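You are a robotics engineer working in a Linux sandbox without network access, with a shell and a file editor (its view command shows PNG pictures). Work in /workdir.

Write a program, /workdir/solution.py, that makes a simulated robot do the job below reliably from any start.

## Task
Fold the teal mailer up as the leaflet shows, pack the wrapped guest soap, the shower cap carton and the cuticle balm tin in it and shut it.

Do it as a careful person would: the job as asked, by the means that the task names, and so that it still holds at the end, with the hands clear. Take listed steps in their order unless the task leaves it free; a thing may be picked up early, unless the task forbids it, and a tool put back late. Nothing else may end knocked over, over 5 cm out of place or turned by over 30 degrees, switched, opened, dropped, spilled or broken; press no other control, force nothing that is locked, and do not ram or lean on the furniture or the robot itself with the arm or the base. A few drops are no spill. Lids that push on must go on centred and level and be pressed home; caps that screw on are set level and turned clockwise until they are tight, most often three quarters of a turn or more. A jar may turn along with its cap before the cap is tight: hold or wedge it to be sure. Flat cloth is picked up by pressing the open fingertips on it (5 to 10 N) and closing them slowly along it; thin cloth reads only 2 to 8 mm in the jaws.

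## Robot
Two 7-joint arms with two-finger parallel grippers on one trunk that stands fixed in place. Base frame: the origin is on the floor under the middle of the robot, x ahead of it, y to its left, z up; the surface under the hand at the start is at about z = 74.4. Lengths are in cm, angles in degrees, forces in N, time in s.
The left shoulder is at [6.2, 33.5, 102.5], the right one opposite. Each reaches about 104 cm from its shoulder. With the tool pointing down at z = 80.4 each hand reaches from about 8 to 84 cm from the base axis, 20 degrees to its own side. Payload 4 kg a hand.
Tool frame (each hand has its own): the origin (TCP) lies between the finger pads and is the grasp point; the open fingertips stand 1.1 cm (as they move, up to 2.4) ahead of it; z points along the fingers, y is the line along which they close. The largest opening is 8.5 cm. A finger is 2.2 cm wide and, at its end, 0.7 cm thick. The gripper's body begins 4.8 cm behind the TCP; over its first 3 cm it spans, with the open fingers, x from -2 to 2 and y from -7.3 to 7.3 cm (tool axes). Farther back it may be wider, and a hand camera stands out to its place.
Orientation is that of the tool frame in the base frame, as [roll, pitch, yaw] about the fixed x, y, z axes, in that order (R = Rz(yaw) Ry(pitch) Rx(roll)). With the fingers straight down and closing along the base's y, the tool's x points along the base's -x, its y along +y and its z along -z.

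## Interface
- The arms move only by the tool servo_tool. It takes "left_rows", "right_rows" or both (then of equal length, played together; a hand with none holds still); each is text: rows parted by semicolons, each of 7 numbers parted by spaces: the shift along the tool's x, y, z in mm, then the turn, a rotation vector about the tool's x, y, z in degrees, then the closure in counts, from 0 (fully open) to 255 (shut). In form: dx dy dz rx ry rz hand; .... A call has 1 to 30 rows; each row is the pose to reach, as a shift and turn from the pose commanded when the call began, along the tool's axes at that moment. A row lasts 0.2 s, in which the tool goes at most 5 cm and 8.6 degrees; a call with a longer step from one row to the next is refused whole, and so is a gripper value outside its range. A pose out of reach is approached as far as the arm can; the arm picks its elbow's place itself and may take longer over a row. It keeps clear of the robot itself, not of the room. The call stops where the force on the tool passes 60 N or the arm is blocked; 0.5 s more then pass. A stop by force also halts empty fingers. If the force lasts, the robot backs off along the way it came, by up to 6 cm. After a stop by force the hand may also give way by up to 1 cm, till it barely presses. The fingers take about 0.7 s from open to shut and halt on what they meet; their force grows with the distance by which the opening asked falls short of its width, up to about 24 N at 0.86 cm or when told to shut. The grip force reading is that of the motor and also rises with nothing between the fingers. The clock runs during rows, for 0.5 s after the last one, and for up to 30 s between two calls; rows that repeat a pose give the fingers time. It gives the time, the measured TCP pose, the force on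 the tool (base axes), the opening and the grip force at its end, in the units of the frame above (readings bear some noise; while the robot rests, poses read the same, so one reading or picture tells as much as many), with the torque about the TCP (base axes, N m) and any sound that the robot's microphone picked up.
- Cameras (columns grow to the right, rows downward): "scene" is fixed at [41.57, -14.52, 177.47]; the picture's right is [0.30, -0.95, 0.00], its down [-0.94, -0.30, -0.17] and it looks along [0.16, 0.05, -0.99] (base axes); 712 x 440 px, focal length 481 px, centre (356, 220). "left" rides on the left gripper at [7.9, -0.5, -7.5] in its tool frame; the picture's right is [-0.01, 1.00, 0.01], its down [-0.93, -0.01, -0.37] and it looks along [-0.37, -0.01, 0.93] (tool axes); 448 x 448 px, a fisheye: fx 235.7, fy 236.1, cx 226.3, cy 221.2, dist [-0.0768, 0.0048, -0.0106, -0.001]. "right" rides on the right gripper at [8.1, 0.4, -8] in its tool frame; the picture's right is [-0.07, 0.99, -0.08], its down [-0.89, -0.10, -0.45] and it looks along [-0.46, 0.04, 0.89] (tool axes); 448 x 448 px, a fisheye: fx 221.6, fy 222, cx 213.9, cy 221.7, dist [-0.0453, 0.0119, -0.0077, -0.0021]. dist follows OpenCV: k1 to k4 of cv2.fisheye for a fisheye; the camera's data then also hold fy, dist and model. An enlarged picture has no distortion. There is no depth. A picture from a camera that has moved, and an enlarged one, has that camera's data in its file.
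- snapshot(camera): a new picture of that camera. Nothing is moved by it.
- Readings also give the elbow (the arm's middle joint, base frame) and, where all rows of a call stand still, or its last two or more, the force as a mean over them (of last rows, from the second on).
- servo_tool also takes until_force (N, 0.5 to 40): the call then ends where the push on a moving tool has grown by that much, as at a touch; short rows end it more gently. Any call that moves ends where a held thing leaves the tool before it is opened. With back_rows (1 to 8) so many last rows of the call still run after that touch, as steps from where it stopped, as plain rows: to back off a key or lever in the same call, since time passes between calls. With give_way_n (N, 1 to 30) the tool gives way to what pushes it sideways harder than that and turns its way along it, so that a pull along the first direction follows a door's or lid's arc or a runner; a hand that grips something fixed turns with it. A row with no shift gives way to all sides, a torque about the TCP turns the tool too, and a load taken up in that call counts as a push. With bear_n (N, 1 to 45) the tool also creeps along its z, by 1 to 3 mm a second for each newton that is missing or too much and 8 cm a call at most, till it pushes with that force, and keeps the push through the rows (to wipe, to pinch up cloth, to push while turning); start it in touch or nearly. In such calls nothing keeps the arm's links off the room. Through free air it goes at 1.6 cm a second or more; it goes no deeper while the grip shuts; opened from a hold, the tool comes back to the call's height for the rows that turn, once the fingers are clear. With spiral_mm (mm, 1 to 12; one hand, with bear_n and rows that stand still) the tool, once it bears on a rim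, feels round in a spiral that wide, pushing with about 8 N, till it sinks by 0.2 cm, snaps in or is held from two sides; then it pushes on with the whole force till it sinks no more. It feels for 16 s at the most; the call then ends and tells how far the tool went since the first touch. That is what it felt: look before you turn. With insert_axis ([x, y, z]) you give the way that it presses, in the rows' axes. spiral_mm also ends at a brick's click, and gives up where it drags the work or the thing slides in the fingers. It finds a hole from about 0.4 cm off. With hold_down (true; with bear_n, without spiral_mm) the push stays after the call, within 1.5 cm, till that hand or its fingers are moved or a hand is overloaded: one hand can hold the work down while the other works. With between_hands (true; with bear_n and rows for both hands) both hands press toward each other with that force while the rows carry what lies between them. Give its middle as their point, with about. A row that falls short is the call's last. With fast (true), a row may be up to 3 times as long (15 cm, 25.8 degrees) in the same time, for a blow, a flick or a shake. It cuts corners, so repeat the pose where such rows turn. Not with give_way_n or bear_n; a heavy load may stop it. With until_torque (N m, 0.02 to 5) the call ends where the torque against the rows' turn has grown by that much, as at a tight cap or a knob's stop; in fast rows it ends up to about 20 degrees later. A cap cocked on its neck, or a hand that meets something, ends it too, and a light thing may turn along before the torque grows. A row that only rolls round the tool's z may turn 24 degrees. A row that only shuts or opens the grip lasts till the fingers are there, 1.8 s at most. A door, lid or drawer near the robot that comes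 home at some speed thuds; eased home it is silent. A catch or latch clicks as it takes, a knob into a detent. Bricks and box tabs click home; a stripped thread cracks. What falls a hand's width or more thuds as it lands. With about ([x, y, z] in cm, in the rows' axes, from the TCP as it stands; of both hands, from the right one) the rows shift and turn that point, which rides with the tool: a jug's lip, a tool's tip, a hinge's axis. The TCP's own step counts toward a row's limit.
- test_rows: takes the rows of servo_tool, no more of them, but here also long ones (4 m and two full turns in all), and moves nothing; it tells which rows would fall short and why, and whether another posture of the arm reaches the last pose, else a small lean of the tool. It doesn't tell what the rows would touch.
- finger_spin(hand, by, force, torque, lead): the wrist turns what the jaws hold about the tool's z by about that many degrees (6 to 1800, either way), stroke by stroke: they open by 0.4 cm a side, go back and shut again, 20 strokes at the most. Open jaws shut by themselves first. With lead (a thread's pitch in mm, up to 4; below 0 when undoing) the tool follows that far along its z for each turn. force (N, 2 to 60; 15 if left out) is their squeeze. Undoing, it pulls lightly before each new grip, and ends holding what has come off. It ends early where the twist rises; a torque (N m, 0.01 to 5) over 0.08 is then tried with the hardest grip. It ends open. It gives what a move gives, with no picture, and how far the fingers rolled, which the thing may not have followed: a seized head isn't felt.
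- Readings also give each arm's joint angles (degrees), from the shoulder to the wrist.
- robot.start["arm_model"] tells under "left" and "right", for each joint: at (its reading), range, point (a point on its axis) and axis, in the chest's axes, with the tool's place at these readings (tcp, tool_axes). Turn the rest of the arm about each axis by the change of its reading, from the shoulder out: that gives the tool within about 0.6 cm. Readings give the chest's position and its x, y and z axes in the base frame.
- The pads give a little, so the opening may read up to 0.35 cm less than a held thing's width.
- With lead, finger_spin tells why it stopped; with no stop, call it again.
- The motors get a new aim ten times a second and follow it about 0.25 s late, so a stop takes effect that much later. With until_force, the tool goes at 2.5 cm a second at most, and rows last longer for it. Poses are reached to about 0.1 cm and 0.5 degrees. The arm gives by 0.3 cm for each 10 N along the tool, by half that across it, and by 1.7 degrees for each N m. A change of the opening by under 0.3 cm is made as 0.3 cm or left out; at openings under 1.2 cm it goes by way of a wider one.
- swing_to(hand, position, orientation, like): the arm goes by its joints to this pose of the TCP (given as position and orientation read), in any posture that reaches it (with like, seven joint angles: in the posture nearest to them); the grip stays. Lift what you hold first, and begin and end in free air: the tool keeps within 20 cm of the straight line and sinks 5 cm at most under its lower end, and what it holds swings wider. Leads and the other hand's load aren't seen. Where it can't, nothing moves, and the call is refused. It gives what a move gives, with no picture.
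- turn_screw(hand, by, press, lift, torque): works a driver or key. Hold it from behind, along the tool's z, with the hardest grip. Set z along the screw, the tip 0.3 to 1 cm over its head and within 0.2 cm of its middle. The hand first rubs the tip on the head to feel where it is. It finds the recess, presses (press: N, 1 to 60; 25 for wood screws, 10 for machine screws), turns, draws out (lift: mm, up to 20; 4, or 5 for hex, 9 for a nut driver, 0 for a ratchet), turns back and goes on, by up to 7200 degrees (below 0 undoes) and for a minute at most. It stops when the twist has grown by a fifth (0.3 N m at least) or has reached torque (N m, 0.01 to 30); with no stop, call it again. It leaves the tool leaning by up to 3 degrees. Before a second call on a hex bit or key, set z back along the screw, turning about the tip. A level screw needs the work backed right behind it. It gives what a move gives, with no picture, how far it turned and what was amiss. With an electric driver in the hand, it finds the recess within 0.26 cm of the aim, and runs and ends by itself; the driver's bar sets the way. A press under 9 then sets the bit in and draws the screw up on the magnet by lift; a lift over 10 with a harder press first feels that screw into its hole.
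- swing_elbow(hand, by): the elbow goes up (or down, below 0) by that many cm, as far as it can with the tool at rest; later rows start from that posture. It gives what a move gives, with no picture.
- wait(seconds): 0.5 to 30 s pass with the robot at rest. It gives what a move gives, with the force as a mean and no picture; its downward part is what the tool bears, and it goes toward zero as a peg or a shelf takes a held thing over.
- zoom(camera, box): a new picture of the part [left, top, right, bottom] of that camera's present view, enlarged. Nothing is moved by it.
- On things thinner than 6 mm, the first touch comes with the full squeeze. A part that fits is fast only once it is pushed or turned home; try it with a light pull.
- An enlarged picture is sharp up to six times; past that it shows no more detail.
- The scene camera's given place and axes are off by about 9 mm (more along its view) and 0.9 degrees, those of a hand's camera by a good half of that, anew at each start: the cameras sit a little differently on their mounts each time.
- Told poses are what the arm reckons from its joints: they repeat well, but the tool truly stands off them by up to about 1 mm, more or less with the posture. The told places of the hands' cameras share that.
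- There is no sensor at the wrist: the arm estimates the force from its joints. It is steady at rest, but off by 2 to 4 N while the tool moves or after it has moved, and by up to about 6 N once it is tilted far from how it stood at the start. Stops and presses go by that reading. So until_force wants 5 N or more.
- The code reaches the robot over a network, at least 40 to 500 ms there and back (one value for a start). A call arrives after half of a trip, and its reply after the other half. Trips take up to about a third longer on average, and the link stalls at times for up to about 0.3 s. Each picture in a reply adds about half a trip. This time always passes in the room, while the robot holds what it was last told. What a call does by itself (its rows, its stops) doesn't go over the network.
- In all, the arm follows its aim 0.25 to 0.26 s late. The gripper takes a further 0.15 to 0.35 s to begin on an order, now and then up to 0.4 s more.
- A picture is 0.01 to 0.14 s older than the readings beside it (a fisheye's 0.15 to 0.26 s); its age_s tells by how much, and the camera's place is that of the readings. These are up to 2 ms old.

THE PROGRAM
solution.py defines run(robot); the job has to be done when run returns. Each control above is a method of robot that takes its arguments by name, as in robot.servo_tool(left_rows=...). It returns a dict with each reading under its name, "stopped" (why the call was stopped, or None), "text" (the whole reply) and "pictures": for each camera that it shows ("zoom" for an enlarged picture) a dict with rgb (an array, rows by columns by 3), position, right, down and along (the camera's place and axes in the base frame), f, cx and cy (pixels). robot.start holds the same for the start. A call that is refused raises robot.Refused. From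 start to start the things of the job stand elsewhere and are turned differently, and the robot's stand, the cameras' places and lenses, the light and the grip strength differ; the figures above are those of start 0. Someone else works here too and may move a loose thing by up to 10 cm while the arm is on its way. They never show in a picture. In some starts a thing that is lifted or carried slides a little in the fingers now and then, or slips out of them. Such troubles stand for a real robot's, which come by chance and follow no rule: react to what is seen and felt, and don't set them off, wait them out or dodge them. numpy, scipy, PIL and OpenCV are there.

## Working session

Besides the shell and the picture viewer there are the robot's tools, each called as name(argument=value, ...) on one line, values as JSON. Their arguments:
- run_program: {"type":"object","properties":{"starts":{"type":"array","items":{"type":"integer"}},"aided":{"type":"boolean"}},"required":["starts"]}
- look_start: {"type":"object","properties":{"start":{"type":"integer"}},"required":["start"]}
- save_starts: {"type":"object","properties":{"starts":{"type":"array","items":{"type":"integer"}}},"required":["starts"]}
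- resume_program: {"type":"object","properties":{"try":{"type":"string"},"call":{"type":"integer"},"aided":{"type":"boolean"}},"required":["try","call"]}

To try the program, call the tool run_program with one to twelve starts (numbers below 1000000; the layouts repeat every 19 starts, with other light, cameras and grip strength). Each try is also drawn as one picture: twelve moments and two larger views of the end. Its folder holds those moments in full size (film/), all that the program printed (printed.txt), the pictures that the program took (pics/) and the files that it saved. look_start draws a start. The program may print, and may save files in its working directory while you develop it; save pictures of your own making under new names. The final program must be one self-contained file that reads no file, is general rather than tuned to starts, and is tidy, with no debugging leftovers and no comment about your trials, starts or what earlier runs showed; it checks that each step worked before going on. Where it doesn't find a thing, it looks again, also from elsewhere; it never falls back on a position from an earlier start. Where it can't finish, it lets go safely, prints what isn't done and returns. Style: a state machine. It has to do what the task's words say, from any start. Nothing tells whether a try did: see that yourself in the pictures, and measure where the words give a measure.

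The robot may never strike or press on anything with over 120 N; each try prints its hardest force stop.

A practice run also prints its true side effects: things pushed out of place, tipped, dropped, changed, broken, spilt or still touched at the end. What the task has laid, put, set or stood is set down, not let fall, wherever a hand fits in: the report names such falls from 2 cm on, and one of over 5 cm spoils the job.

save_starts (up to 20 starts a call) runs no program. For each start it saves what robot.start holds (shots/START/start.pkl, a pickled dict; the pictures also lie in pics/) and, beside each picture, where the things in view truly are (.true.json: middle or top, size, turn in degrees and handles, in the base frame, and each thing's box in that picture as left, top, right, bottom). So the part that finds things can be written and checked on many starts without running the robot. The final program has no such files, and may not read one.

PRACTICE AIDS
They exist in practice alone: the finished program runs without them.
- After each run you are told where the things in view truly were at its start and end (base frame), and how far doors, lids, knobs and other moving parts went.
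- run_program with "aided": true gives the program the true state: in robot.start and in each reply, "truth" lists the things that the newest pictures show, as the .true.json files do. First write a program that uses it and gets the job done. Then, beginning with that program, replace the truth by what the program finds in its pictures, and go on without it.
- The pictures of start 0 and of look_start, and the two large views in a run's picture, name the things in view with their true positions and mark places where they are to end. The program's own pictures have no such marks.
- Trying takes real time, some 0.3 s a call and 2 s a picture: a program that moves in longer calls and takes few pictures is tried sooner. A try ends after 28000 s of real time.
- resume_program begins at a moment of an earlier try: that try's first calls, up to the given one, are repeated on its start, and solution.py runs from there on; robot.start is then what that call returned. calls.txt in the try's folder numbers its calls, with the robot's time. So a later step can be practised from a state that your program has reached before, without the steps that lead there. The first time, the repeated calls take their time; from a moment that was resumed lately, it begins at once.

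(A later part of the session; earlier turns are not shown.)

View /workdir/dev/v.png

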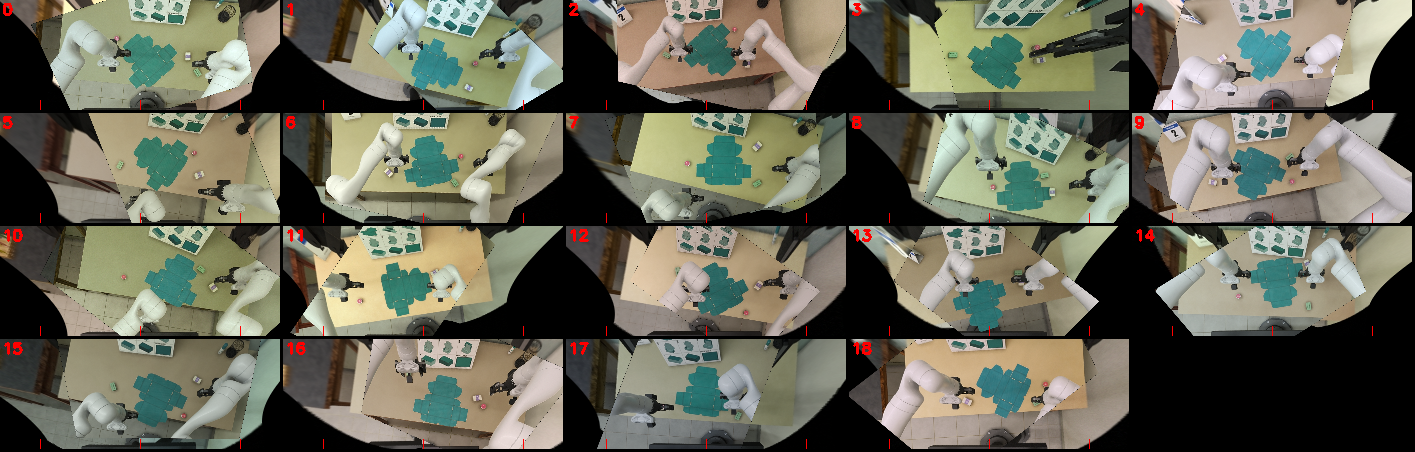

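```bash
cd /workdir && wc -l src/* dev/mock.py && cat src/10_core.py
```

```text
  295 src/10_core.py
   62 src/20_mailer.py
  237 src/30_vision.py
   58 src/40_slide.py
  188 src/50_walls.py
  159 src/60_items.py
   92 src/70_lid.py
  380 src/90_job.py
  217 dev/mock.py
 1688 total
import math
import re
import sys  #D
from collections import Counter, namedtuple
from contextlib import suppress

import cv2
import numpy as np
from scipy.ndimage import map_coordinates
from scipy.optimize import least_squares
from scipy.spatial.transform import Rotation

# ------------------------------------------------------------------ geometry

X, Y, Z = np.eye(3)
HANDS = ('left', 'right')
OTHER = {'left': 'right', 'right': 'left'}
OUTWARD = {'left': 1, 'right': -1}
FINGER_WIDTH, WIDE_OPEN, HAND_LENGTH = 2.2, 8.5, 33.4
SHOULDER = {hand: np.array([6.2, 33.5 * OUTWARD[hand], 102.5]) for hand in HANDS}
WRIST_REACH = (27.5, 70.0)
SURFACE = 74.4


class Setback(Exception):
    """A step did not have the effect that it should have had."""


def vec(*values):
    return np.array(values, float)


def norm(v):
    return float(np.linalg.norm(v))


def unit(v):
    return np.asarray(v, float) / norm(v)


def sin(degrees):
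    return math.sin(math.radians(degrees))


def cos(degrees):
    return math.cos(math.radians(degrees))


def compass(degrees):
    return vec(cos(degrees), sin(degrees), 0)


def bearing(v):
    return math.degrees(math.atan2(v[1], v[0]))


def wrap(degrees, middle=0.0, period=360.0):
    return (degrees - middle + period / 2) % period - period / 2 + middle


def rotation(rotvec):
    return cv2.Rodrigues(np.radians(np.asarray(rotvec, float)))[0]


def rotvec_of(matrix):
    return Rotation.from_matrix(matrix).as_rotvec(degrees=True)


def attitude(heading, lean=0.0, toward=0.0):
    """Fingers down with the camera at `heading`, then the wrist leant over `toward` a bearing."""
    x = compass(heading)
    return rotation(compass(toward + 90) * lean) @ np.column_stack([x, np.cross(-Z, x), -Z])


def tip_ahead(width):
    """How far the fingertips stand ahead of the TCP at this opening."""
    return math.sqrt(5.75 ** 2 - (width / 2 - 0.57) ** 2) - 3.3


class Pose:
    """A hand: the point midway between its fingertips, its axes and its opening."""

    def __init__(self, tip, axes, width=0.0):
        self.tip, self.axes, self.width = np.asarray(tip, float), axes, width

    @property
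    def tcp(self):
        return self.tip - self.axes[:, 2] * tip_ahead(self.width)

    def shifted(self, by):
        return Pose(self.tip + by, self.axes, self.width)

    def raised(self, by):
        return self.shifted(Z * by)

    def backed(self, by):
        return self.shifted(-self.axes[:, 2] * by)

    def opened(self, width):
        return Pose(self.tip, self.axes, width)

    def with_tcp_kept(self, width):
        return Pose(self.tcp + self.axes[:, 2] * tip_ahead(width), self.axes, width)

    def turned(self, rotvec, about):
        turn = rotation(rotvec)
        return Pose(about + turn @ (self.tip - about), turn @ self.axes, self.width)

    def resting(self, normal):
        """Moved along `normal` till the fingertips just touch the plane through the tip."""
        x, y, _ = np.abs(normal @ self.axes)
        return self.shifted(normal * (x * FINGER_WIDTH / 2 + y * (self.width / 2 + 0.5)))

    def in_reach(self, hand):
        return WRIST_REACH[0] < norm(self.backed(HAND_LENGTH).tip - SHOULDER[hand]) < WRIST_REACH[1]

    def tilt_and_heading(self, hand):
        """The heading is counted the way round that the hand's last joint can go."""
        up = -self.axes[:, 2]
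        tilt = compass(bearing(up) + 90) * math.degrees(math.acos(np.clip(up[2], -1, 1)))
        return tilt, wrap(bearing(rotation(-tilt) @ self.axes[:, 0]), -45 * OUTWARD[hand])


def between(hand, a, b, part):
    (tilt_a, heading_a), (tilt_b, heading_b) = a.tilt_and_heading(hand), b.tilt_and_heading(hand)
    axes = rotation(tilt_a + (tilt_b - tilt_a) * part) @ attitude(heading_a + (heading_b - heading_a) * part)
    return Pose(a.tip + (b.tip - a.tip) * part, axes, a.width + (b.width - a.width) * part)


class Frame:
    """A level frame on the table. With side -1 it is mirrored, so one motion serves either side."""

    def __init__(self, origin, yaw, side=1):
        self.origin, self.yaw, self.side = np.asarray(origin, float), yaw, side
        self.axes = rotation(Z * yaw) * vec(side, 1, 1)

    def mirrored(self, side):
        return Frame(self.origin, self.yaw, side)

    def point(self, *local):
        return self.origin + self.axes @ vec(*local)

    def direction(self, *local):
        return self.axes @ vec(*local)

    def local(self, point):
        return (np.asarray(point, float) - self.origin) @ self.axes

    def pose(self, tip, heading, lean=0.0, toward=0.0, width=0.0):
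        heading, toward = (bearing(self.axes @ compass(a)) for a in (heading, toward))
        return Pose(self.point(*tip), attitude(heading, lean, toward), width)


# ---------------------------------------------------------------------- arms

ELBOW_UP = [-17, 18, -7, 95, -20, 72, 88]
ELBOW_OUT = [-57, 38, -77, 93, 17, 71, 51]
ELBOW_WIDE = [-70, 55, -98, 93, 33, 78, 32]


class Arms:
    """Moves the two hands along lists of poses and keeps their latest readings."""

    ROWS_PER_CALL = 30
    COMPLIANCE = vec(0.04, 0.04, 0.055)

    def __init__(self, robot):
        self.robot, self.reading = robot, robot.start
        self.aim = {hand: self.measured(hand) for hand in HANDS}
        self.preload, self.clicks = {}, 0
        self.empty = dict.fromkeys(HANDS, 0.0)

    def measured(self, hand):
        axes = Rotation.from_euler('xyz', self.reading[hand + '_orientation'], degrees=True).as_matrix()
        width = self.width(hand)
        return Pose(self.reading[hand + '_position'] + axes[:, 2] * tip_ahead(width), axes, width)

    def width(self, hand):
        return float(np.clip(self.reading[hand + '_gripper_width'], 0, WIDE_OPEN))

    def force(self, hand):
        return vec(*self.reading[hand + '_ft_force'])

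    def squeeze(self, hand):
        return self.reading[hand + '_grip_force']

    def move(self, hand, *poses, **options):
        return self.together({hand: list(poses)}, **options)

    def together(self, paths, step=4.5, turn=8.0, carrying=False, **options):
        """Plays the paths in step. Tells whether an asked-for touch ended them."""
        rows = self._rows(paths, step, turn)
        while any(rows.values()):
            sent = {hand: poses[:self.ROWS_PER_CALL] for hand, poses in rows.items()}
            wanted = {**self.aim, **{hand: poses[-1] for hand, poses in sent.items()}}
            self.reading = self.robot.servo_tool(
                **{hand + '_rows': self._text(hand, poses) for hand, poses in sent.items()}, **options)
            dbg_reply(self.reading)  #D
            text, stopped = self.reading['text'], self.reading['stopped']
            self.clicks += ' '.join(re.findall(r'heard:.*', text)).count('click')
            for hand, pose in wanted.items():
                fell_short = stopped or hand + ' hand out of reach' in text
                self.aim[hand] = self.measured(hand).with_tcp_kept(pose.width) if fell_short else pose
            if not stopped:
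                if any(norm(self.aim[hand].tip - pose.tip) > 1.5 for hand, pose in wanted.items()):
                    raise Setback('a pose is out of reach')
                rows = {hand: poses[self.ROWS_PER_CALL:] for hand, poses in rows.items()}
            elif 'left the tool' in stopped:
                if carrying:
                    raise Setback('what the hand held has slipped out')
                row = re.search(r'row (\d+)', stopped)
                rest = {hand: poses[min(int(row.group(1)) if row else 1, len(sent[hand])) - 1:]
                        for hand, poses in rows.items()}
                rows = self._rows({hand: rest.get(hand, [wanted[hand]]) for hand in HANDS}, step, turn)
            elif 'until_force' in options:
                return True
            else:
                raise Setback('an arm was stopped: %s' % stopped)
        return False

    def _rows(self, paths, step, turn):
        rows = {hand: [self.aim[hand]] for hand in paths}
        for index in range(max(map(len, paths.values()), default=0)):
            legs = {hand: (rows[hand][-1], path[min(index, len(path) - 1)]) for hand, path in paths.items()}
            count = 1
            for hand, (a, b) in legs.items():
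                probes = [between(hand, a, b, part) for part in np.linspace(0, 1, 5)]
                for p, q in zip(probes, probes[1:]):
                    need = max(norm(q.tcp - p.tcp) / step, norm(rotvec_of(p.axes.T @ q.axes)) / turn)
                    count = max(count, math.ceil(4 * need))
            for hand, (a, b) in legs.items():
                rows[hand] += [between(hand, a, b, (k + 1) / count) for k in range(count)]
        return {hand: poses[1:] for hand, poses in rows.items()}

    def _text(self, hand, poses):
        start = self.aim[hand]
        return ';'.join('%.2f %.2f %.2f %.3f %.3f %.3f %d' % (
            *(pose.tcp - start.tcp) @ start.axes * 10, *rotvec_of(start.axes.T @ pose.axes),
            round(255 * (1 - pose.width / WIDE_OPEN))) for pose in poses)

    def joints(self, hand):
        return vec(*self.reading[hand + '_joint angles'])

    def holds(self, hand):
        return self.aim[hand].width == 0 and self.width(hand) > self.empty[hand] + 0.07

    def park(self, *hands, posture=ELBOW_OUT):
        """Takes hands aside, facing the work, and resets their arms, as elbows and wrists wander with use."""
        poses, paths = {}, {}
        for hand in hands:
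            side, width = OUTWARD[hand], self.aim[hand].width
            poses[hand] = Pose((47, 29 * side, SURFACE + 25), attitude(-70 * side, 22, 90 * side), width)
            tilt, heading = self.aim[hand].tilt_and_heading(hand)
            heading += np.clip(0.5 * side * (self.joints(hand)[6] - posture[6]), -95, 95)
            heading = np.clip(heading, -45 * side - 170, -45 * side + 170)
            paths[hand] = [Pose(poses[hand].tip, rotation(tilt * 0.3) @ attitude(heading), width)]
        with suppress(Setback):
            self.together({hand: path for hand, path in paths.items() if norm(self.aim[hand].tip - path[0].tip) > 1})
        for hand, pose in poses.items():
            if np.abs(self.joints(hand) - posture).max() < 8 and norm(self.aim[hand].tip - pose.tip) < 1:
                continue
            orientation = Rotation.from_matrix(pose.axes).as_euler('xyz', degrees=True)
            try:
                self.reading = self.robot.swing_to(hand=hand, position=pose.tcp.tolist(),
                                                   orientation=orientation.tolist(), like=posture)
                dbg_reply(self.reading)  #D
                self.aim[hand] = self.measured(hand).opened(pose.width)
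            except self.robot.Refused:
                log('swing refused', sys.exc_info()[1])  #D
                self.move(hand, pose)

    def press(self, paths, force):
        """Sets the fingertips down at the end of each path and keeps them pushing straight down."""
        self.together({hand: path[:-1] + [path[-1].raised(h) for h in (2, 0.7, 0.5)] for hand, path in paths.items()})
        self.settle({hand: path[-1] for hand, path in paths.items()}, force)

    def settle(self, spots, force):
        """From just above its spot, each hand bears down with that force and without a sideways push."""
        unloaded = {hand: self.force(hand) for hand in spots}
        self.together({hand: [spot.raised(-0.035 * force)] for hand, spot in spots.items()}, step=0.5)
        for _ in range(6):
            excess = {hand: self.force(hand) - unloaded[hand] - Z * force for hand in spots}
            if all(abs(e[2]) < 0.25 * force and norm(e[:2]) < 0.1 * force + 1 for e in excess.values()):
                break
            self.together({hand: [self.aim[hand].shifted(np.clip(e * self.COMPLIANCE, -0.8, 0.8))]
                           for hand, e in excess.items()}, step=0.5)
        for hand, spot in spots.items():
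            if (self.force(hand) - unloaded[hand])[2] < 0.4 * force:
                raise Setback('the fingertips found nothing to press on')
            self.preload[hand] = self.aim[hand].tip - self.measured(hand).tip

    def letting_go(self, hand, lift=2.0):
        """The poses by which a pressing hand leaves its place without dragging it."""
        pose = self.aim[hand].shifted(-self.preload.pop(hand, 0))
        return [pose.raised(0.1), pose.raised(0.5), pose.raised(lift)]
```

```bash
cd /workdir && cat src/90_job.py
```

```text
# --------------------------------------------------------- the state machine

BACK_AHEAD, SIDES_AHEAD, PACK_AHEAD, LID_AHEAD = 45, 51, 47, 57


class Job:
    """Each state does one step, checks it and returns the next state. A setback repeats the state."""

    SETBACKS_PER_STATE, MOST_STEPS = 4, 70

    def __init__(self, robot):
        self.robot, self.arms, self.eyes = robot, Arms(robot), Eyes(robot)
        self.table = self.box = self.holder = None
        self.shape, self.sides_locked, self.packed, self.shifted = {}, 0, [], Counter()

    def run(self):
        state, setbacks = self.survey, Counter()
        for _ in range(self.MOST_STEPS):
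            dbg_state(self, state.__name__)  #D
            try:
                state = state()
            except (Setback, self.robot.Refused) as setback:
                print('%s: %s' % (state.__name__, setback))
                dbg(self, 'SETBACK %s' % setback, pic=True, joints=True)  #D
                setbacks[state.__name__] += 1
                self.back_off(self.free_hands())
                if setbacks[state.__name__] == self.SETBACKS_PER_STATE:
                    break
            if state is None:
                print('The mailer is folded, packed and shut.')
                return
        self.back_off(HANDS)
        print('Not done: %s.' % ', '.join(self.left_to_do()))

    def left_to_do(self):
        return ['folding the mailer up'] * (self.sides_locked < 2) \
            + ['packing the ' + item.name for item in ITEMS if item not in self.packed] + ['shutting the mailer']

    # What the states share

    def free_hands(self):
        return [hand for hand in HANDS if hand != self.holder or not (self.arms.holds(hand) or hand in self.arms.preload)]

    def back_off(self, hands):
        """These hands set down or let go what they have, draw back along their fingers and park."""
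        arms = self.arms
        for hand in hands:
            arms.preload.pop(hand, None)
            with suppress(Setback, self.robot.Refused):
                pose = arms.aim[hand]
                if has_item(arms, hand):
                    set_down(arms, hand, pose.raised(self.eyes.height + GRIP_HEIGHT - pose.tip[2]))
            with suppress(Setback, self.robot.Refused):
                pose = arms.aim[hand].opened(2.5) if arms.holds(hand) else arms.aim[hand]
                if pose.tip[2] < self.eyes.height + 20:
                    arms.move(hand, *[pose] * 4, pose.backed(6).raised(1), pose.backed(6).raised(8))
        with suppress(Setback, self.robot.Refused):
            arms.park(*hands)

    def observe(self, *creases):
        self.arms.park(*self.free_hands())
        return self.locate(self.eyes.look('scene', *self.free_hands()), *creases)

    def locate(self, views, *creases):
        """Brings the mailer's place and these creases' angles up to date. Held, it can only slip sideways."""
        for crease in creases:
            self.shape[crease] = likeliest_angle(views, self.box, self.shape, crease, range(0, 121, 10))
        box, shape = fit_mailer(views, self.box, self.shape, creases)
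        if match(views, box, shape) < 0.65 or not is_at(box, self.box, 1, 3):
            found = search_mailer(views, self.box, self.shape, 14, 40, creases=creases)
            box, shape = max((box, shape), fit_mailer(views, *found, creases), key=lambda fit: match(views, *fit))
        dbg_fit(self, views, box, shape, creases)  #D
        if match(views, box, shape) < 0.3:
            raise Setback('the mailer is not to be made out')
        if self.holder and self.arms.holds(self.holder):
            box = Frame(self.box.point(np.clip(self.box.local(box.origin)[0], -1.5, 1.5), 0, 0), self.box.yaw)
        self.box, self.shape = box, shape
        return views

    def find_items(self, views, items):
        """Where these items lie on the table. For one that doesn't show, the hands look from farther out."""
        points, places = grid(self.eyes.height + ITEM_HEIGHT, 0.4), {}
        for ahead, across in ((None, None), (50, 42), (38, 24), (56, 20)):
            if ahead:
                self.arms.together({hand: [Pose((ahead, across * OUTWARD[hand], SURFACE + 28), attitude(0), WIDE_OPEN)]
                                    for hand in HANDS})
                views = self.eyes.look('scene', *HANDS)
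                self.arms.park(*HANDS)
            for item in items:
                places[item] = places.get(item) or find_item(views, item, points, 0.4)
                dbg_item(item, places[item])  #D
            if all(places.values()):
                break
        return {item: place for item, place in places.items() if place}

    def take_over(self, hand):
        """This hand takes the front wall, and the one that held it lets go."""
        take_wall(self.arms, self.box, hand, self.shape['front'])
        self.holder = hand
        if self.arms.holds(OTHER[hand]):
            leave_wall(self.arms, OTHER[hand])
            self.arms.park(OTHER[hand])

    def working_hand(self):
        """The hand that is free for the folding, once the holder is sure to have the mailer."""
        if self.holder in self.free_hands():
            self.observe('front')
            self.take_over(self.holder)
            self.drag(SIDES_AHEAD, 90)
        return OTHER[self.holder]

    def drag(self, ahead, wall):
        """The holder draws the mailer to a work place and sets the front wall to that angle."""
        self.box, self.shape['front'] = work_place(self.table, ahead), wall
        grip = wall_grip(self.box, self.holder, wall)
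        self.arms.move(self.holder, grip.raised(0.15), grip, step=2.5)
        self.check_hold()

    def stand_at(self, ahead, shift, turn):
        """Leaves the open box standing free at a work place, to within that shift and turn."""
        for _ in range(3):
            if self.holder and self.arms.holds(self.holder):
                self.drag(ahead, OPEN_BOX['front'])
                leave_wall(self.arms, self.holder)
            self.holder = None
            self.observe()
            if is_at(self.box, work_place(self.table, ahead), shift, turn):
                return
            self.take_over('left' if wrap(self.box.yaw + 90) < 0 else 'right')
        raise Setback('the box does not stay in its place')

    def contents(self):
        """The items that a look into the open box shows, with their places."""
        self.arms.move('right', self.box.pose((0, -9, 11), 90, width=WIDE_OPEN))
        views, (x, y, z) = self.eyes.look('right'), self.box.point(0, 0, CARD + ITEM_HEIGHT)
        points = grid(z, 0.2, (x - 12, x + 12), (y - 14, y + 14))
        within = np.all(np.abs(self.box.local(points))[..., :2] < (8, 4.5), axis=2)
        places = {item: find_item(views, item, points, 0.2, within) for item in ITEMS}
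        [dbg_item(item, find_item(views, item, points, 0.2, within)) for item in ITEMS]  #D
        return {item: place for item, place in places.items() if place}

    def lid_slope(self):
        return self.shape['back'] + self.shape.get('lid', 0) - 90

    def check_hold(self):
        if not self.arms.holds(self.holder):
            raise Setback('the front wall has slipped out of the fingers')

    # The states

    def survey(self):
        """Finds the blank and the table, feels the table's height and calibrates the cameras on the blank."""
        arms, eyes = self.arms, self.eyes
        arms.park(*HANDS)
        views = eyes.look('scene', *HANDS)
        box, _ = search_mailer(views, Frame((54, 0, SURFACE), 0), {}, 36, 180, free_height=True)
        x, y = np.clip(box.point(0, 6, 0)[:2], (44, -18), (54, 18)) if match(views, box, {}) > 0.25 else (50, 0)
        for heading, across in ((-90, 21), (45, 15)):
            arms.together({hand: [Pose((x, y + across * OUTWARD[hand], SURFACE + 27), attitude(heading * OUTWARD[hand]))]
                           for hand in HANDS})
            views += eyes.look(*HANDS)
        arms.empty = {hand: arms.width(hand) for hand in HANDS}
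        box, _ = search_mailer(views, Frame((54, 0, SURFACE), 0), {}, 36, 180, free_height=True)
        box, _ = fit_mailer(views, box, {}, free_height=True, mounts=eyes.mounts, widths=(2, 0.8, 0.3))
        log('seen T', box.origin, match(views, box, {}), arms.empty)  #D
        if match(views, box, {}) < 0.7:
            raise Setback('the flat mailer is not in sight')
        table = find_table(views, box.origin[2])
        spot = min((box.point(u, v, CARD) for u, v in PRESS_SPOTS if abs(u) < 8), key=lambda p: norm(p - table.point(17, y, 0)))
        hand = hand_for(spot)
        arms.park(OTHER[hand])
        touch = Pose(spot, attitude(0))
        arms.move(hand, touch.raised(2.5))
        if not arms.move(hand, touch.raised(-2.5), step=0.2, until_force=7):
            raise Setback('the fingers did not meet the table')
        arms.move(hand, arms.aim[hand].raised(0.6))
        arms.settle({hand: arms.aim[hand].raised(-0.6)}, 8)
        eyes.height = arms.measured(hand).tip[2] - CARD
        arms.move(hand, *arms.letting_go(hand, 8))
        self.box, _ = fit_mailer(views, Frame((*box.origin[:2], eyes.height), box.yaw), {},
                                 mounts=eyes.mounts, widths=(2, 0.8, 0.3, 0.15))
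        self.table = find_table(views, eyes.height)
        log('T %.2f' % eyes.height, self.table.origin, self.table.yaw, eyes.mounts)  #D
        dbg_fit(self, views, self.box, {}, ())  #D
        return self.make_room

    def make_room(self):
        """Puts aside one item that lies where the folding needs room, or that crowds another."""
        views = self.observe()
        places = self.find_items(views, ITEMS)
        for item, place in sorted(places.items(), key=lambda entry: -abs(entry[1].origin[1])):
            others = {other: there for other, there in places.items() if other != item}
            crowded = any(norm(there.origin - place.origin) < 8 for there in others.values())
            depth = intrusion(place.origin, self.table, self.box)
            if self.shifted[item] == 3 or not (crowded or depth > 0.5):
                continue
            spot = spot_aside(views, self.table, self.box, place, [there.origin for there in others.values()])
            log('aside', item.name, spot)  #D
            if spot is None or norm((spot - place.origin)[:2]) < 2:
                continue
            if not self.shifted[item] or intrusion(spot, self.table, self.box) < depth - 3:
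                self.shifted[item] += 1
                put_aside(self.arms, *pick(self.arms, self.eyes, item, place, self.table, footprints(others)), spot)
                return self.make_room
        return self.slide_to_edge

    def slide_to_edge(self):
        self.observe()
        goal, _ = edge_place(self.table)
        if is_at(self.box, goal, 1.5, 6):
            return self.raise_front_wall
        slide(self.arms, self.table, self.box, goal)
        self.arms.park(*HANDS)
        self.box, _ = search_mailer(self.eyes.look('scene', *HANDS), goal, self.shape, 30, 180)
        return self.slide_to_edge

    def raise_front_wall(self):
        lift_front_wall(self.arms, self.box, edge_place(self.table)[1])
        self.shape['front'] = 68
        return self.raise_back_wall

    def raise_back_wall(self):
        if len(self.free_hands()) == 2:
            self.observe('front', *self.shape.keys() & {'back'})
            if self.shape['front'] < LOWEST_WALL and self.shape.get('back', 0) < 15:
                return self.slide_to_edge
            self.take_over(edge_place(self.table)[1])
        self.drag(BACK_AHEAD, 70)
        self.shape['back'] = 55
        crease_back_wall(self.arms, self.box, self.holder)
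        self.check_hold()
        self.drag(SIDES_AHEAD, 85)
        self.observe('back')
        if self.shape['back'] < 30:
            raise Setback('the back wall has not stayed up')
        self.take_over(OTHER[self.holder])
        return self.turn_ears_in

    def turn_ears_in(self):
        hand = self.working_hand()
        self.drag(SIDES_AHEAD, 90)
        fold_ears(self.arms, self.box, hand, self.shape['back'])
        self.check_hold()
        ears = on_side(hand, front_ear=88, back_ear=88)
        self.shape.update(ears)
        views = self.observe('back')
        if any(likeliest_angle(views, self.box, self.shape, ear, (0, 30, 60, 88)) < 60 for ear in ears):
            raise Setback('an ear has not stayed in')
        if self.holder + ' back ear' in self.shape:
            return self.bend_side_up
        self.take_over(hand)
        return self.turn_ears_in

    def bend_side_up(self):
        hand, first = self.working_hand(), not self.sides_locked
        crease_side(self.arms, self.box, hand, 70 if first else 85)
        self.drag(SIDES_AHEAD, 90)
        self.shape[hand + ' outer'] = 40
        self.observe(hand + ' outer', *[self.holder + ' outer', 'back'] * first)
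        if self.shape[hand + ' outer'] < 22:
            raise Setback('the side has not stayed up')
        if not first:
            return self.roll_side_in
        self.take_over(hand)
        return self.stand_walls_up

    def stand_walls_up(self):
        hand = self.working_hand()
        brace_walls(self.arms, self.box, hand, self.shape['back'])
        if likeliest_angle(self.eyes.look('scene', *HANDS), self.box, {**self.shape, 'back': 90}, 'back', (20, 45, 90)) < 90:
            raise Setback('the back wall has not come upright')
        leave_wall(self.arms, self.holder)
        self.holder, self.shape['back'] = hand, 90
        return self.roll_side_in

    def roll_side_in(self):
        hand = self.working_hand()
        curled = hand + ' top' in self.shape
        if curled:
            self.observe('front', 'back')
            if not self.sides_locked and min(self.shape['front'], self.shape['back']) < 80:
                return self.end_bracing
        self.shape.update(on_side(hand, **SPRUNG))
        roll_side(self.arms, self.box, hand, curled)
        if not lock_side(self.arms, self.box, hand):
            raise Setback("the inner wall's tabs have not clicked home")
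        self.shape.update(on_side(hand, **ROLLED))
        self.sides_locked += 1
        if self.sides_locked == 1:
            return self.end_bracing
        self.shape = dict(OPEN_BOX)
        self.arms.park(hand)
        return self.pack

    def end_bracing(self):
        """The free hand takes the front wall, for the second side or to brace the walls anew."""
        self.observe()
        bracer = self.holder
        self.take_over(OTHER[bracer])
        self.arms.move(bracer, *self.arms.letting_go(bracer), self.arms.aim[bracer].raised(2.5).backed(9))
        self.drag(SIDES_AHEAD, 90)
        if self.sides_locked:
            return self.bend_side_up
        self.observe('back')
        return self.stand_walls_up

    def pack(self):
        """Looks what the box holds, and packs one more item."""
        self.stand_at(PACK_AHEAD, 3, 6)
        inside = self.contents()
        self.packed = list(inside)
        missing = [item for item in ITEMS if item not in inside]
        if not missing:
            return self.turn_wings_in
        places = self.find_items(self.observe(), missing)
        if not places:
            raise Setback('the %s is nowhere to be seen' % missing[0].name)
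        item = next(iter(places))
        place = places.pop(item)
        hand, _ = pick(self.arms, self.eyes, item, place, self.table, footprints(places))
        bring_beside(self.arms, hand, self.box)
        self.locate(self.eyes.look('scene', *HANDS))
        if not is_at(self.box, work_place(self.table, PACK_AHEAD), 5, 12):
            raise Setback('the box has been moved')
        start = float(np.clip(item.slot, -2.6, 2.2))
        put_in_box(self.arms, hand, self.box, start)
        if item.slot != start:
            push_along(self.arms, hand, self.box, item, start)
        pose = self.arms.aim[hand]
        self.arms.move(hand, pose.raised(6), pose.raised(12).shifted(self.box.direction(0, -7, 0)))
        return self.pack

    def turn_wings_in(self):
        self.stand_at(LID_AHEAD, 1.5, 4)
        wings = {hand: self.shape.get(hand + ' wing', 0) for hand in HANDS}
        fold_wings(self.arms, self.box, self.lid_slope(), wings)
        self.holder = 'left'
        self.shape.update({'lid': 135 - self.shape['back'], 'left wing': 92, 'right wing': 92})
        leave_wing(self.arms, self.box, 'right')
        return self.bend_tuck_flap

    def bend_tuck_flap(self):
        self.arms.park('right', posture=ELBOW_UP)
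        take_tuck(self.arms, self.box, 'right', self.lid_slope(), self.shape.get('tuck', 0))
        if 'left' not in self.arms.preload:
            leave_wing(self.arms, self.box, 'left')
            self.arms.park('left', posture=ELBOW_UP)
            press_rim(self.arms, self.box, 'left')
        self.shape['tuck'] = 44
        crease_tuck(self.arms, self.box, 'right')
        return self.shut_lid

    def shut_lid(self):
        arms = self.arms
        arms.park(*self.free_hands(), posture=ELBOW_UP)
        if not self.holder:
            press_rim(arms, self.box, 'left')
        self.holder = None
        tuck_in(arms, self.box, 'right')
        arms.move('left', *arms.letting_go('left'), arms.aim['left'].shifted(self.box.direction(-10, 0, 8)))
        self.shape = dict(SHUT_BOX)
        self.observe('lid', 'tuck')
        if self.lid_slope() < 82:
            raise Setback('the lid has not stayed shut')
        return None


def footprints(places):
    """Circles that cover these items."""
    return [(place.point(end * (item.length - item.width) / 2, 0, 0), item.width * 0.62)
            for item, place in places.items() for end in (-1, 1)]


def run(robot):
    robot = dbg_begin(robot)  #D
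    job = Job(robot)
    globals()['JOB'] = job  #D
    job.run()
```

```bash
cd /workdir && cat src/20_mailer.py src/40_slide.py src/50_walls.py
```

```text
# ---------------------------------------------------------------- the mailer
# Its frame: u to the right, v toward the lid, z up from the table, from the middle of its base.
# A shape gives the angle of each crease, by the name of the panel that the crease carries.

CARD = 0.2


def rectangle(u0, u1, v0, v1):
    return [(u0, v0), (u1, v0), (u1, v1), (u0, v1)]


def cut_of_blank():
    """For each panel: the panel it hangs on, a point of the crease, the crease's axis, the outline."""
    panels = {
        'base': (None, (0, 0), X, rectangle(-9.58, 9.58, -5.6, 5.6)),
        'front': ('base', (0, -5.6), -X, rectangle(-9.33, 9.33, -11.4, -5.6)),
        'back': ('base', (0, 5.6), X, rectangle(-9.33, 9.33, 5.6, 11.39)),
        'lid': ('back', (0, 11.39), X, rectangle(-8.75, 8.75, 11.39, 22.36)),
        'tuck': ('lid', (0, 22.36), X, [(-8.3, 22.36), (8.3, 22.36), (8.3, 25.5), (7.7, 26.9),
                                        (6.3, 27.5), (-6.3, 27.5), (-7.7, 26.9), (-8.3, 25.5)])}
    ear = np.array([(9.33, 5.85), (14.3, 5.85), (14.7, 6.25), (14.7, 9.7), (12.1, 11.05), (9.33, 11.2)])
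    wing = [(8.75, 11.68), (10.5, 12.2), (12.2, 13.76), (13.75, 16.1), (13.8, 20.05), (8.75, 21.85)]
    for side in HANDS:
        s = -OUTWARD[side]
        for name, parent, outline in (
                ('front ear', 'front', ear * (1, -1)), ('back ear', 'back', ear), ('wing', 'lid', wing),
                ('outer', 'base', rectangle(9.58, 15.38, -5.6, 5.6)),
                ('top', side + ' outer', rectangle(15.38, 15.87, -5.3, 5.3)),
                ('inner', side + ' top', [(15.87, -5.3), (21.5, -5), (21.5, 5), (15.87, 5.3)])):
            panels[side + ' ' + name] = (parent, (s * outline[0][0], 0), -s * Y, np.array(outline) * (s, 1))
    return {name: (parent, vec(*crease, CARD / 2), axis, dotted(outline))
            for name, (parent, crease, axis, outline) in panels.items()}


def dotted(outline):
    corners = np.column_stack([outline, np.full(len(outline), CARD / 2)])
    return np.vstack([np.linspace(a, b, math.ceil(norm(b - a) / 1.2), endpoint=False)
                      for a, b in zip(corners, np.roll(corners, -1, 0))])


def on_side(side, **angles):
    return {side + ' ' + name.replace('_', ' '): angle for name, angle in angles.items()}


PANELS = cut_of_blank()
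ROLLED = dict(front_ear=90, back_ear=90, outer=90, top=90, inner=90)
SPRUNG = dict(outer=50, top=52, inner=45)
OPEN_BOX = {'front': 90, 'back': 89, **on_side('left', **ROLLED), **on_side('right', **ROLLED)}
SHUT_BOX = {**OPEN_BOX, 'lid': 91, 'tuck': 89, 'left wing': 90, 'right wing': 90}


def outlines(box, shape):
    """The dotted outline of every panel, in the base frame."""
    placed, result = {None: (box.axes, box.origin)}, []
    for name, (parent, crease, axis, dots) in PANELS.items():
        axes, origin = placed[parent]
        folded = axes @ rotation(axis * shape.get(name, 0))
        placed[name] = folded, origin + (axes - folded) @ crease
        result.append(dots @ folded.T + placed[name][1])
    return result


# ------------------------------------------------------------------- sliding

def under_edge(box, lifter, *tip):
    return box.mirrored(OUTWARD[lifter]).pose(tip, 55, 48, -125)


def edge_place(table):
    """Where the front wall's end hangs over the table's edge, and the hand that lifts it there."""
    lifter = 'left' if table.yaw < 0 else 'right'
    side = OUTWARD[lifter]
    for across in range(4, 22):
        box = Frame(table.point(8, -side * across, 0), table.yaw - 90 - 45 * side)
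        if under_edge(box, lifter, 6.5, -13, 1).shifted(Y * side * 1.5).in_reach(lifter):
            break
    return box, lifter


def work_place(table, ahead):
    """Square before the robot with the lid away from it, at least that far ahead."""
    return Frame((max(table.origin[0] + 9, ahead), 0, table.origin[2]), -90)


def is_at(box, goal, shift, turn):
    return norm(box.origin - goal.origin) < shift and abs(wrap(box.yaw - goal.yaw)) < turn


SLIDE_GAIN = (1.04, 1.1)
PRESS_SPOTS = [(u, v) for u in (-18, -13, -7, 0, 7, 13, 18) for v in (-2.5, 2.5)] \
    + [(u, v) for u in (-7, 0, 7) for v in (8.5, 14, 19, 24)]


def slide(arms, table, box, goal):
    """Slides the blank toward the goal with a fingertip of each hand, as far as one hold allows."""
    pivot = box.point(0, 4, 0)
    shift, twist = (goal.point(0, 4, 0) - pivot) * SLIDE_GAIN[0], wrap(goal.yaw - box.yaw) * SLIDE_GAIN[1]
    early, late = np.clip(np.linspace(0, 1.6, 9), 0, 1), np.clip(np.linspace(-0.3, 1, 9), 0, 1)
    shifts, twists = (late, early) if shift @ table.axes[:, 0] > 0 else (early, late)
    for most in (110, 80, 50, 25, 0):
        turn = float(np.clip(twist, -most, most))
        tracks = [np.array([pivot + shift * s + rotation(Z * turn * t) @ (box.point(u, v, CARD) - pivot)
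                            for s, t in zip(shifts, twists)]) for u, v in PRESS_SPOTS]
        tracks = [t for t in tracks if table.local(t)[:, 0].min() > 3 and 32 < t[:, 0].min() and t[:, 0].max() < 69]
        pairs = [(a, b) for a in tracks for b in tracks if norm(a[0] - b[0]) > 19 and (a - b)[:, 1].min() > 10
                 and all(norm(p[:2] - (6, 33.5 * s)) < 69 for t, s in ((a, 1), (b, -1)) for p in t)]
        if pairs:
            break
    else:
        raise Setback('the blank offers no hold to slide it by')
    pair = max(pairs, key=lambda p: min((p[0] - p[1])[:, 1].min(), 24) - 0.2 * norm((p[0][0] + p[1][0]) / 2 - pivot))
    paths = {hand: [Pose(p, attitude(-25 * OUTWARD[hand] + turn * (t - 0.5))) for p, t in zip(track, twists)]
             for hand, track in zip(HANDS, pair)}
    arms.press({hand: [path[0].raised(9), path[0]] for hand, path in paths.items()}, 8)
    arms.together({hand: [pose.shifted(arms.aim[hand].tip - path[0].tip) for pose in path[1:]]
                   for hand, path in paths.items()}, step=2.5)
    arms.together({hand: arms.letting_go(hand, 10) for hand in HANDS})
    dbg(JOB, 'slid', goal)  #D


# ------------------------------------------------------------------- folding

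LOWEST_WALL = 45


def lift_front_wall(arms, box, lifter):
    """From below, where the wall's end hangs over the table's edge."""
    holder, frame = OTHER[lifter], box.mirrored(OUTWARD[lifter])

    def at(*tip):
        return under_edge(box, lifter, *tip)

    def pushing(angle):
        return at(7.2, -5.6 - 4.3 * cos(angle), 0.1 + 4.3 * sin(angle)).resting(frame.direction(0, -sin(angle), -cos(angle)))

    arms.together({lifter: [frame.pose((5, -11, 4), 90, 20, -140)], holder: [frame.pose((1, 3, 4), 90, 25, 90, 7)]})
    arms.press({holder: [frame.pose((1, 3, CARD), 90, 25, 90, 7).resting(Z)]}, 22)
    arms.move(lifter, at(6.5, -13, 1.0), at(6.5, -13, 0.5))
    dbg(JOB, 'over', frame, joints=True)  #D
    if arms.move(lifter, at(6.5, -13, -1.9), until_force=9):
        raise Setback('the table reaches farther out than it looked')
    under = [at(7.2, -5.4 - 5.8 * cos(angle), 5.8 * sin(angle) - 1.9) for angle in (0, 0, 15, 30)]
    arms.move(lifter, *under, *map(pushing, range(45, 136, 15)), step=1)
    dbg(JOB, 'up', frame, joints=True)  #D
    arms.move(lifter, *map(pushing, (110, 85, 60)), frame.pose((7, -12, 3), 75, 30, -135), frame.pose((6, -12, 9), 110))
    arms.move(holder, *arms.letting_go(holder, 8))
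    dbg(JOB, 'free', frame)  #D


def wall_grip(box, hand, angle=90, width=0.0):
    """The pose in which a hand holds the front wall, standing at that angle, by its faces."""
    frame = box.mirrored(-OUTWARD[hand])
    return frame.pose((4.2, -5.6, 3.3), 180, 28, 0, width).turned(box.axes[:, 0] * (90 - angle), box.point(0, -5.6, 0.1))


def take_wall(arms, box, hand, angle):
    if angle < LOWEST_WALL:
        raise Setback('the front wall lies too low to be taken')
    grip = wall_grip(box, hand, angle)
    arms.move(hand, grip.opened(4).backed(7), grip.opened(4).backed(5), grip.opened(4), grip.opened(2), *[grip] * 5)
    if not arms.holds(hand):
        raise Setback('the fingers missed the front wall')


def leave_wall(arms, hand):
    grip = arms.aim[hand]
    arms.move(hand, *[grip.opened(2.5)] * 4, grip.opened(2.5).backed(8))


def crease_back_wall(arms, box, holder):
    """The lid is pinned to the table and the base is carried over it by the front wall."""
    pinner = OTHER[holder]
    frame = box.mirrored(-OUTWARD[pinner])

    def carried(angle):
        wall = np.interp(angle, (0, 50), (70, 90))
        return wall_grip(box, holder, wall).shifted(box.direction(0, 1 - cos(angle), sin(angle)) * 11.2)

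    spot = frame.pose((6.5, 20.5, CARD), 90, 35, 0).resting(Z)
    arms.press({pinner: [spot.raised(8), spot]}, 14)
    arms.move(holder, *map(carried, np.linspace(0, 141, 15)), step=2)
    dbg(JOB, 'back over', box, pic=True)  #D
    arms.move(holder, *map(carried, np.linspace(141, 75, 7)))
    arms.move(pinner, *arms.letting_go(pinner), frame.pose((22, 17, 5), 90, 35, 0), frame.pose((28, 10, 12), 90, 35, 0))
    arms.move(holder, *map(carried, np.linspace(75, 0, 8)))
    dbg(JOB, 'back up', box, pic=True)  #D


def fold_ears(arms, box, hand, back_angle):
    """Both ears of one side go far inward, so that they spring back to nearly square."""
    frame = box.mirrored(-OUTWARD[hand])

    def pushing(end, wall, angle, *posture):
        up, inward = vec(0, end * cos(wall), sin(wall)), vec(0, -end * sin(wall), cos(wall))
        tip = vec(9.33, 5.6 * end, 0.1) + up * 2.6 + 3.8 * (X * cos(angle) + inward * sin(angle))
        pose = frame.pose(tip, *posture).resting(frame.direction(*(X * sin(angle) - inward * cos(angle))))
        return pose.raised(max(0, 1.4 - frame.local(pose.tip)[2]))

    def back(angle):
        return pushing(1, np.interp(angle, (-35, 60, 180), (54, 64, 43)), angle,
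                       *(np.interp(angle, (60, 150), ends) for ends in ((180, 140), (58, 45), (0, -40))))

    def front(angle):
        return pushing(-1, 90, angle, 130, 20, np.interp(angle, (0, 150), (-50, 20)))

    behind = back(-35).shifted(frame.direction(0, 7 * cos(back_angle) - 3.3, 0))
    arms.together({hand: [behind.backed(9), behind], OTHER[hand]: [wall_grip(box, OTHER[hand])]})
    dbg(JOB, 'behind', frame)  #D
    arms.move(hand, back(-35), *map(back, range(-20, 181, 20)))
    dbg(JOB, 'back ear', frame, pic=True)  #D
    arms.move(hand, *map(back, (140, 115, 90, 70)), back(70).backed(8), front(-30).raised(7), front(-30))
    arms.move(hand, *map(front, range(-20, 171, 19)))
    dbg(JOB, 'front ear', frame)  #D
    arms.move(hand, *map(front, (140, 115, 90, 65)), front(65).backed(8))
    dbg(JOB, 'ears', frame, pic=True)  #D


def side_push(frame, outer, top, roll=0):
    """The pose that pushes a side to these angles of its outer wall and of each crease at its top."""
    inner = outer + 2 * top
    spot = vec(9.58, -0.5, 0.1) + sum(length * vec(cos(a), 0, sin(a)) for length, a in ((5.8, outer), (0.49, outer + top), (2.9, inner)))
    finger = spot + vec(sin(inner), 0, -cos(inner)) * np.interp(top, (0, 45, 80), (0.6, 0.5, 0.15))
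    lean = np.interp(top, (33, 45, 65), (50, 35, 0)) + roll * 1.6
    width = max(0, np.interp(top, (0, 10, 45, 58), (0, 10.6, 10.3, 9.8)) - finger[0]) / cos(lean)
    pose = frame.pose(finger + X * width / 2, 90, 26, -90, width)
    return tipped(frame, pose.turned(frame.direction(0, lean, 0) * frame.side, frame.point(*finger)), roll)


def tipped(frame, pose, roll):
    return pose.turned(frame.direction(0, -roll, 0) * frame.side, frame.point(-9.58, 0, 0))


def crease_side(arms, box, hand, wall_angle):
    """The holder tips the box so that the hand gets under the side and can bend it up."""
    holder, frame = OTHER[hand], box.mirrored(-OUTWARD[hand])
    grip = wall_grip(box, holder, wall_angle)
    start, end = side_push(frame, 0, 0, 20).raised(-3), side_push(frame, 30, 0)
    arms.together({holder: [grip, tipped(frame, grip, 20)],
                   hand: [start.shifted(frame.direction(7, 0, rise)) for rise in (7, 0)]})
    arms.move(hand, start)
    dbg(JOB, 'under', frame)  #D
    rising = [(outer, np.interp(outer, (0, 60), (20, 0))) for outer in range(0, 91, 10)]
    arms.together({holder: [tipped(frame, grip, roll) for _, roll in rising],
                   hand: [side_push(frame, outer, 0, roll) for outer, roll in rising]})
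    dbg(JOB, 'raised', frame)  #D
    arms.move(hand, *[side_push(frame, outer, 0) for outer in (75, 60, 45)],
              end.shifted(frame.direction(3, 0, 0)), end.shifted(frame.direction(5, 0, 8)))


def brace_walls(arms, box, hand, back_angle):
    """One finger stands the back wall up from behind, the other presses the front ear down."""
    frame, low = box.mirrored(-OUTWARD[hand]), np.interp(back_angle, (28, 44), (3.4, 5.5))
    *way, spot = [frame.pose(tip, 180, 70, 0, WIDE_OPEN) for tip in (
        (21, 6, 12), (17, 13.5, low), (10.3, 13.5, low), (10.3, 9, 6.5), (10, 6, 8),
        (8.4, 1.55, 8), (8.4, 1.55, 6.8), (8.4, 1.55, 6.25))]
    arms.move(hand, *way)
    dbg(JOB, 'upright', frame)  #D
    arms.settle({hand: spot}, 10)
    dbg(JOB, 'held', frame, pic=True)  #D
    if abs(arms.measured(hand).tip[2] - spot.tip[2]) > 0.6:
        raise Setback('the fingers have not come to rest on the ears')


def roll_side(arms, box, hand, curled):
    """Stands the side up and rolls its inner wall down over the ears."""
    frame = box.mirrored(-OUTWARD[hand])
    if curled:
        way = [side_push(frame, 90, 45).turned(frame.direction(0, angle, 0) * frame.side, frame.point(9.58, 0, 0.1))
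               for angle in (38, 25, 12, 0)]
        arms.move(hand, way[0].backed(7), *way)
    else:
        start = side_push(frame, 25, 0)
        arms.move(hand, start.shifted(frame.direction(5, 0, 10)), start.shifted(frame.direction(4, 0, 0)),
                  *[side_push(frame, outer, 0) for outer in range(30, 91, 10)])
    dbg(JOB, 'raised', frame)  #D
    if arms.move(hand, *[side_push(frame, 90, top) for top in range(50 if curled else 5, 81, 5)], step=0.4, until_force=15):
        raise Setback('the inner wall has caught on something')
    dbg(JOB, 'rolled', frame)  #D


def lock_side(arms, box, hand):
    """A squeeze brings the inner wall's tabs over their slots; the palm then pushes them home.

    A bracing hand eases off meanwhile, as it would hold the front wall in under the side's top."""
    frame, holder, before = box.mirrored(-OUTWARD[hand]), OTHER[hand], arms.clicks
    hold = arms.aim[holder]

    def astride(tip, width, lean=32):
        return frame.pose(tip, 90, lean, -90, width)

    if arms.move(hand, astride((8.8, 0.8, 2.8), 2.2, 29), astride((8.8, 1.5, 1.3), 2.4), step=0.5, until_force=30):
        raise Setback('the fingers do not get down astride the side')
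    arms.move(hand, astride((9.1, 1.5, 1.2), 1.4), *[astride((9.33, 1.5, 1.2), 0)] * 5, step=0.5)
    dbg(JOB, 'closed', frame)  #D
    if arms.width(hand) < 0.9:
        arms.together({hand: [astride((9.33, 1.5, 1.2), 0.63)] * 4 + [astride((9.33, 2, 1.6), 0.63, 41)],
                       holder: [hold.shifted(-1.3 * arms.preload.get(holder, 0))]}, turn=3)
        for height in np.arange(1.2, -0.9, -0.25):
            if arms.clicks < before + 2:
                arms.move(hand, astride((9.33, 2, height), 0.63, 41), step=0.2)
                dbg(JOB, 'seated', frame)  #D
    free, unwound = astride((9.33, 2, 1.9), 3.5, 41), side_push(frame, 90, 0).axes
    arms.together({holder: [hold], hand: [free.opened(1), *[free] * 3, free.backed(8),
                                          *[Pose(frame.point(u, -3, 12), unwound, free.width) for u in (12, 22)]]})
    dbg(JOB, 'side', frame, pic=True)  #D
    return arms.clicks > before
```

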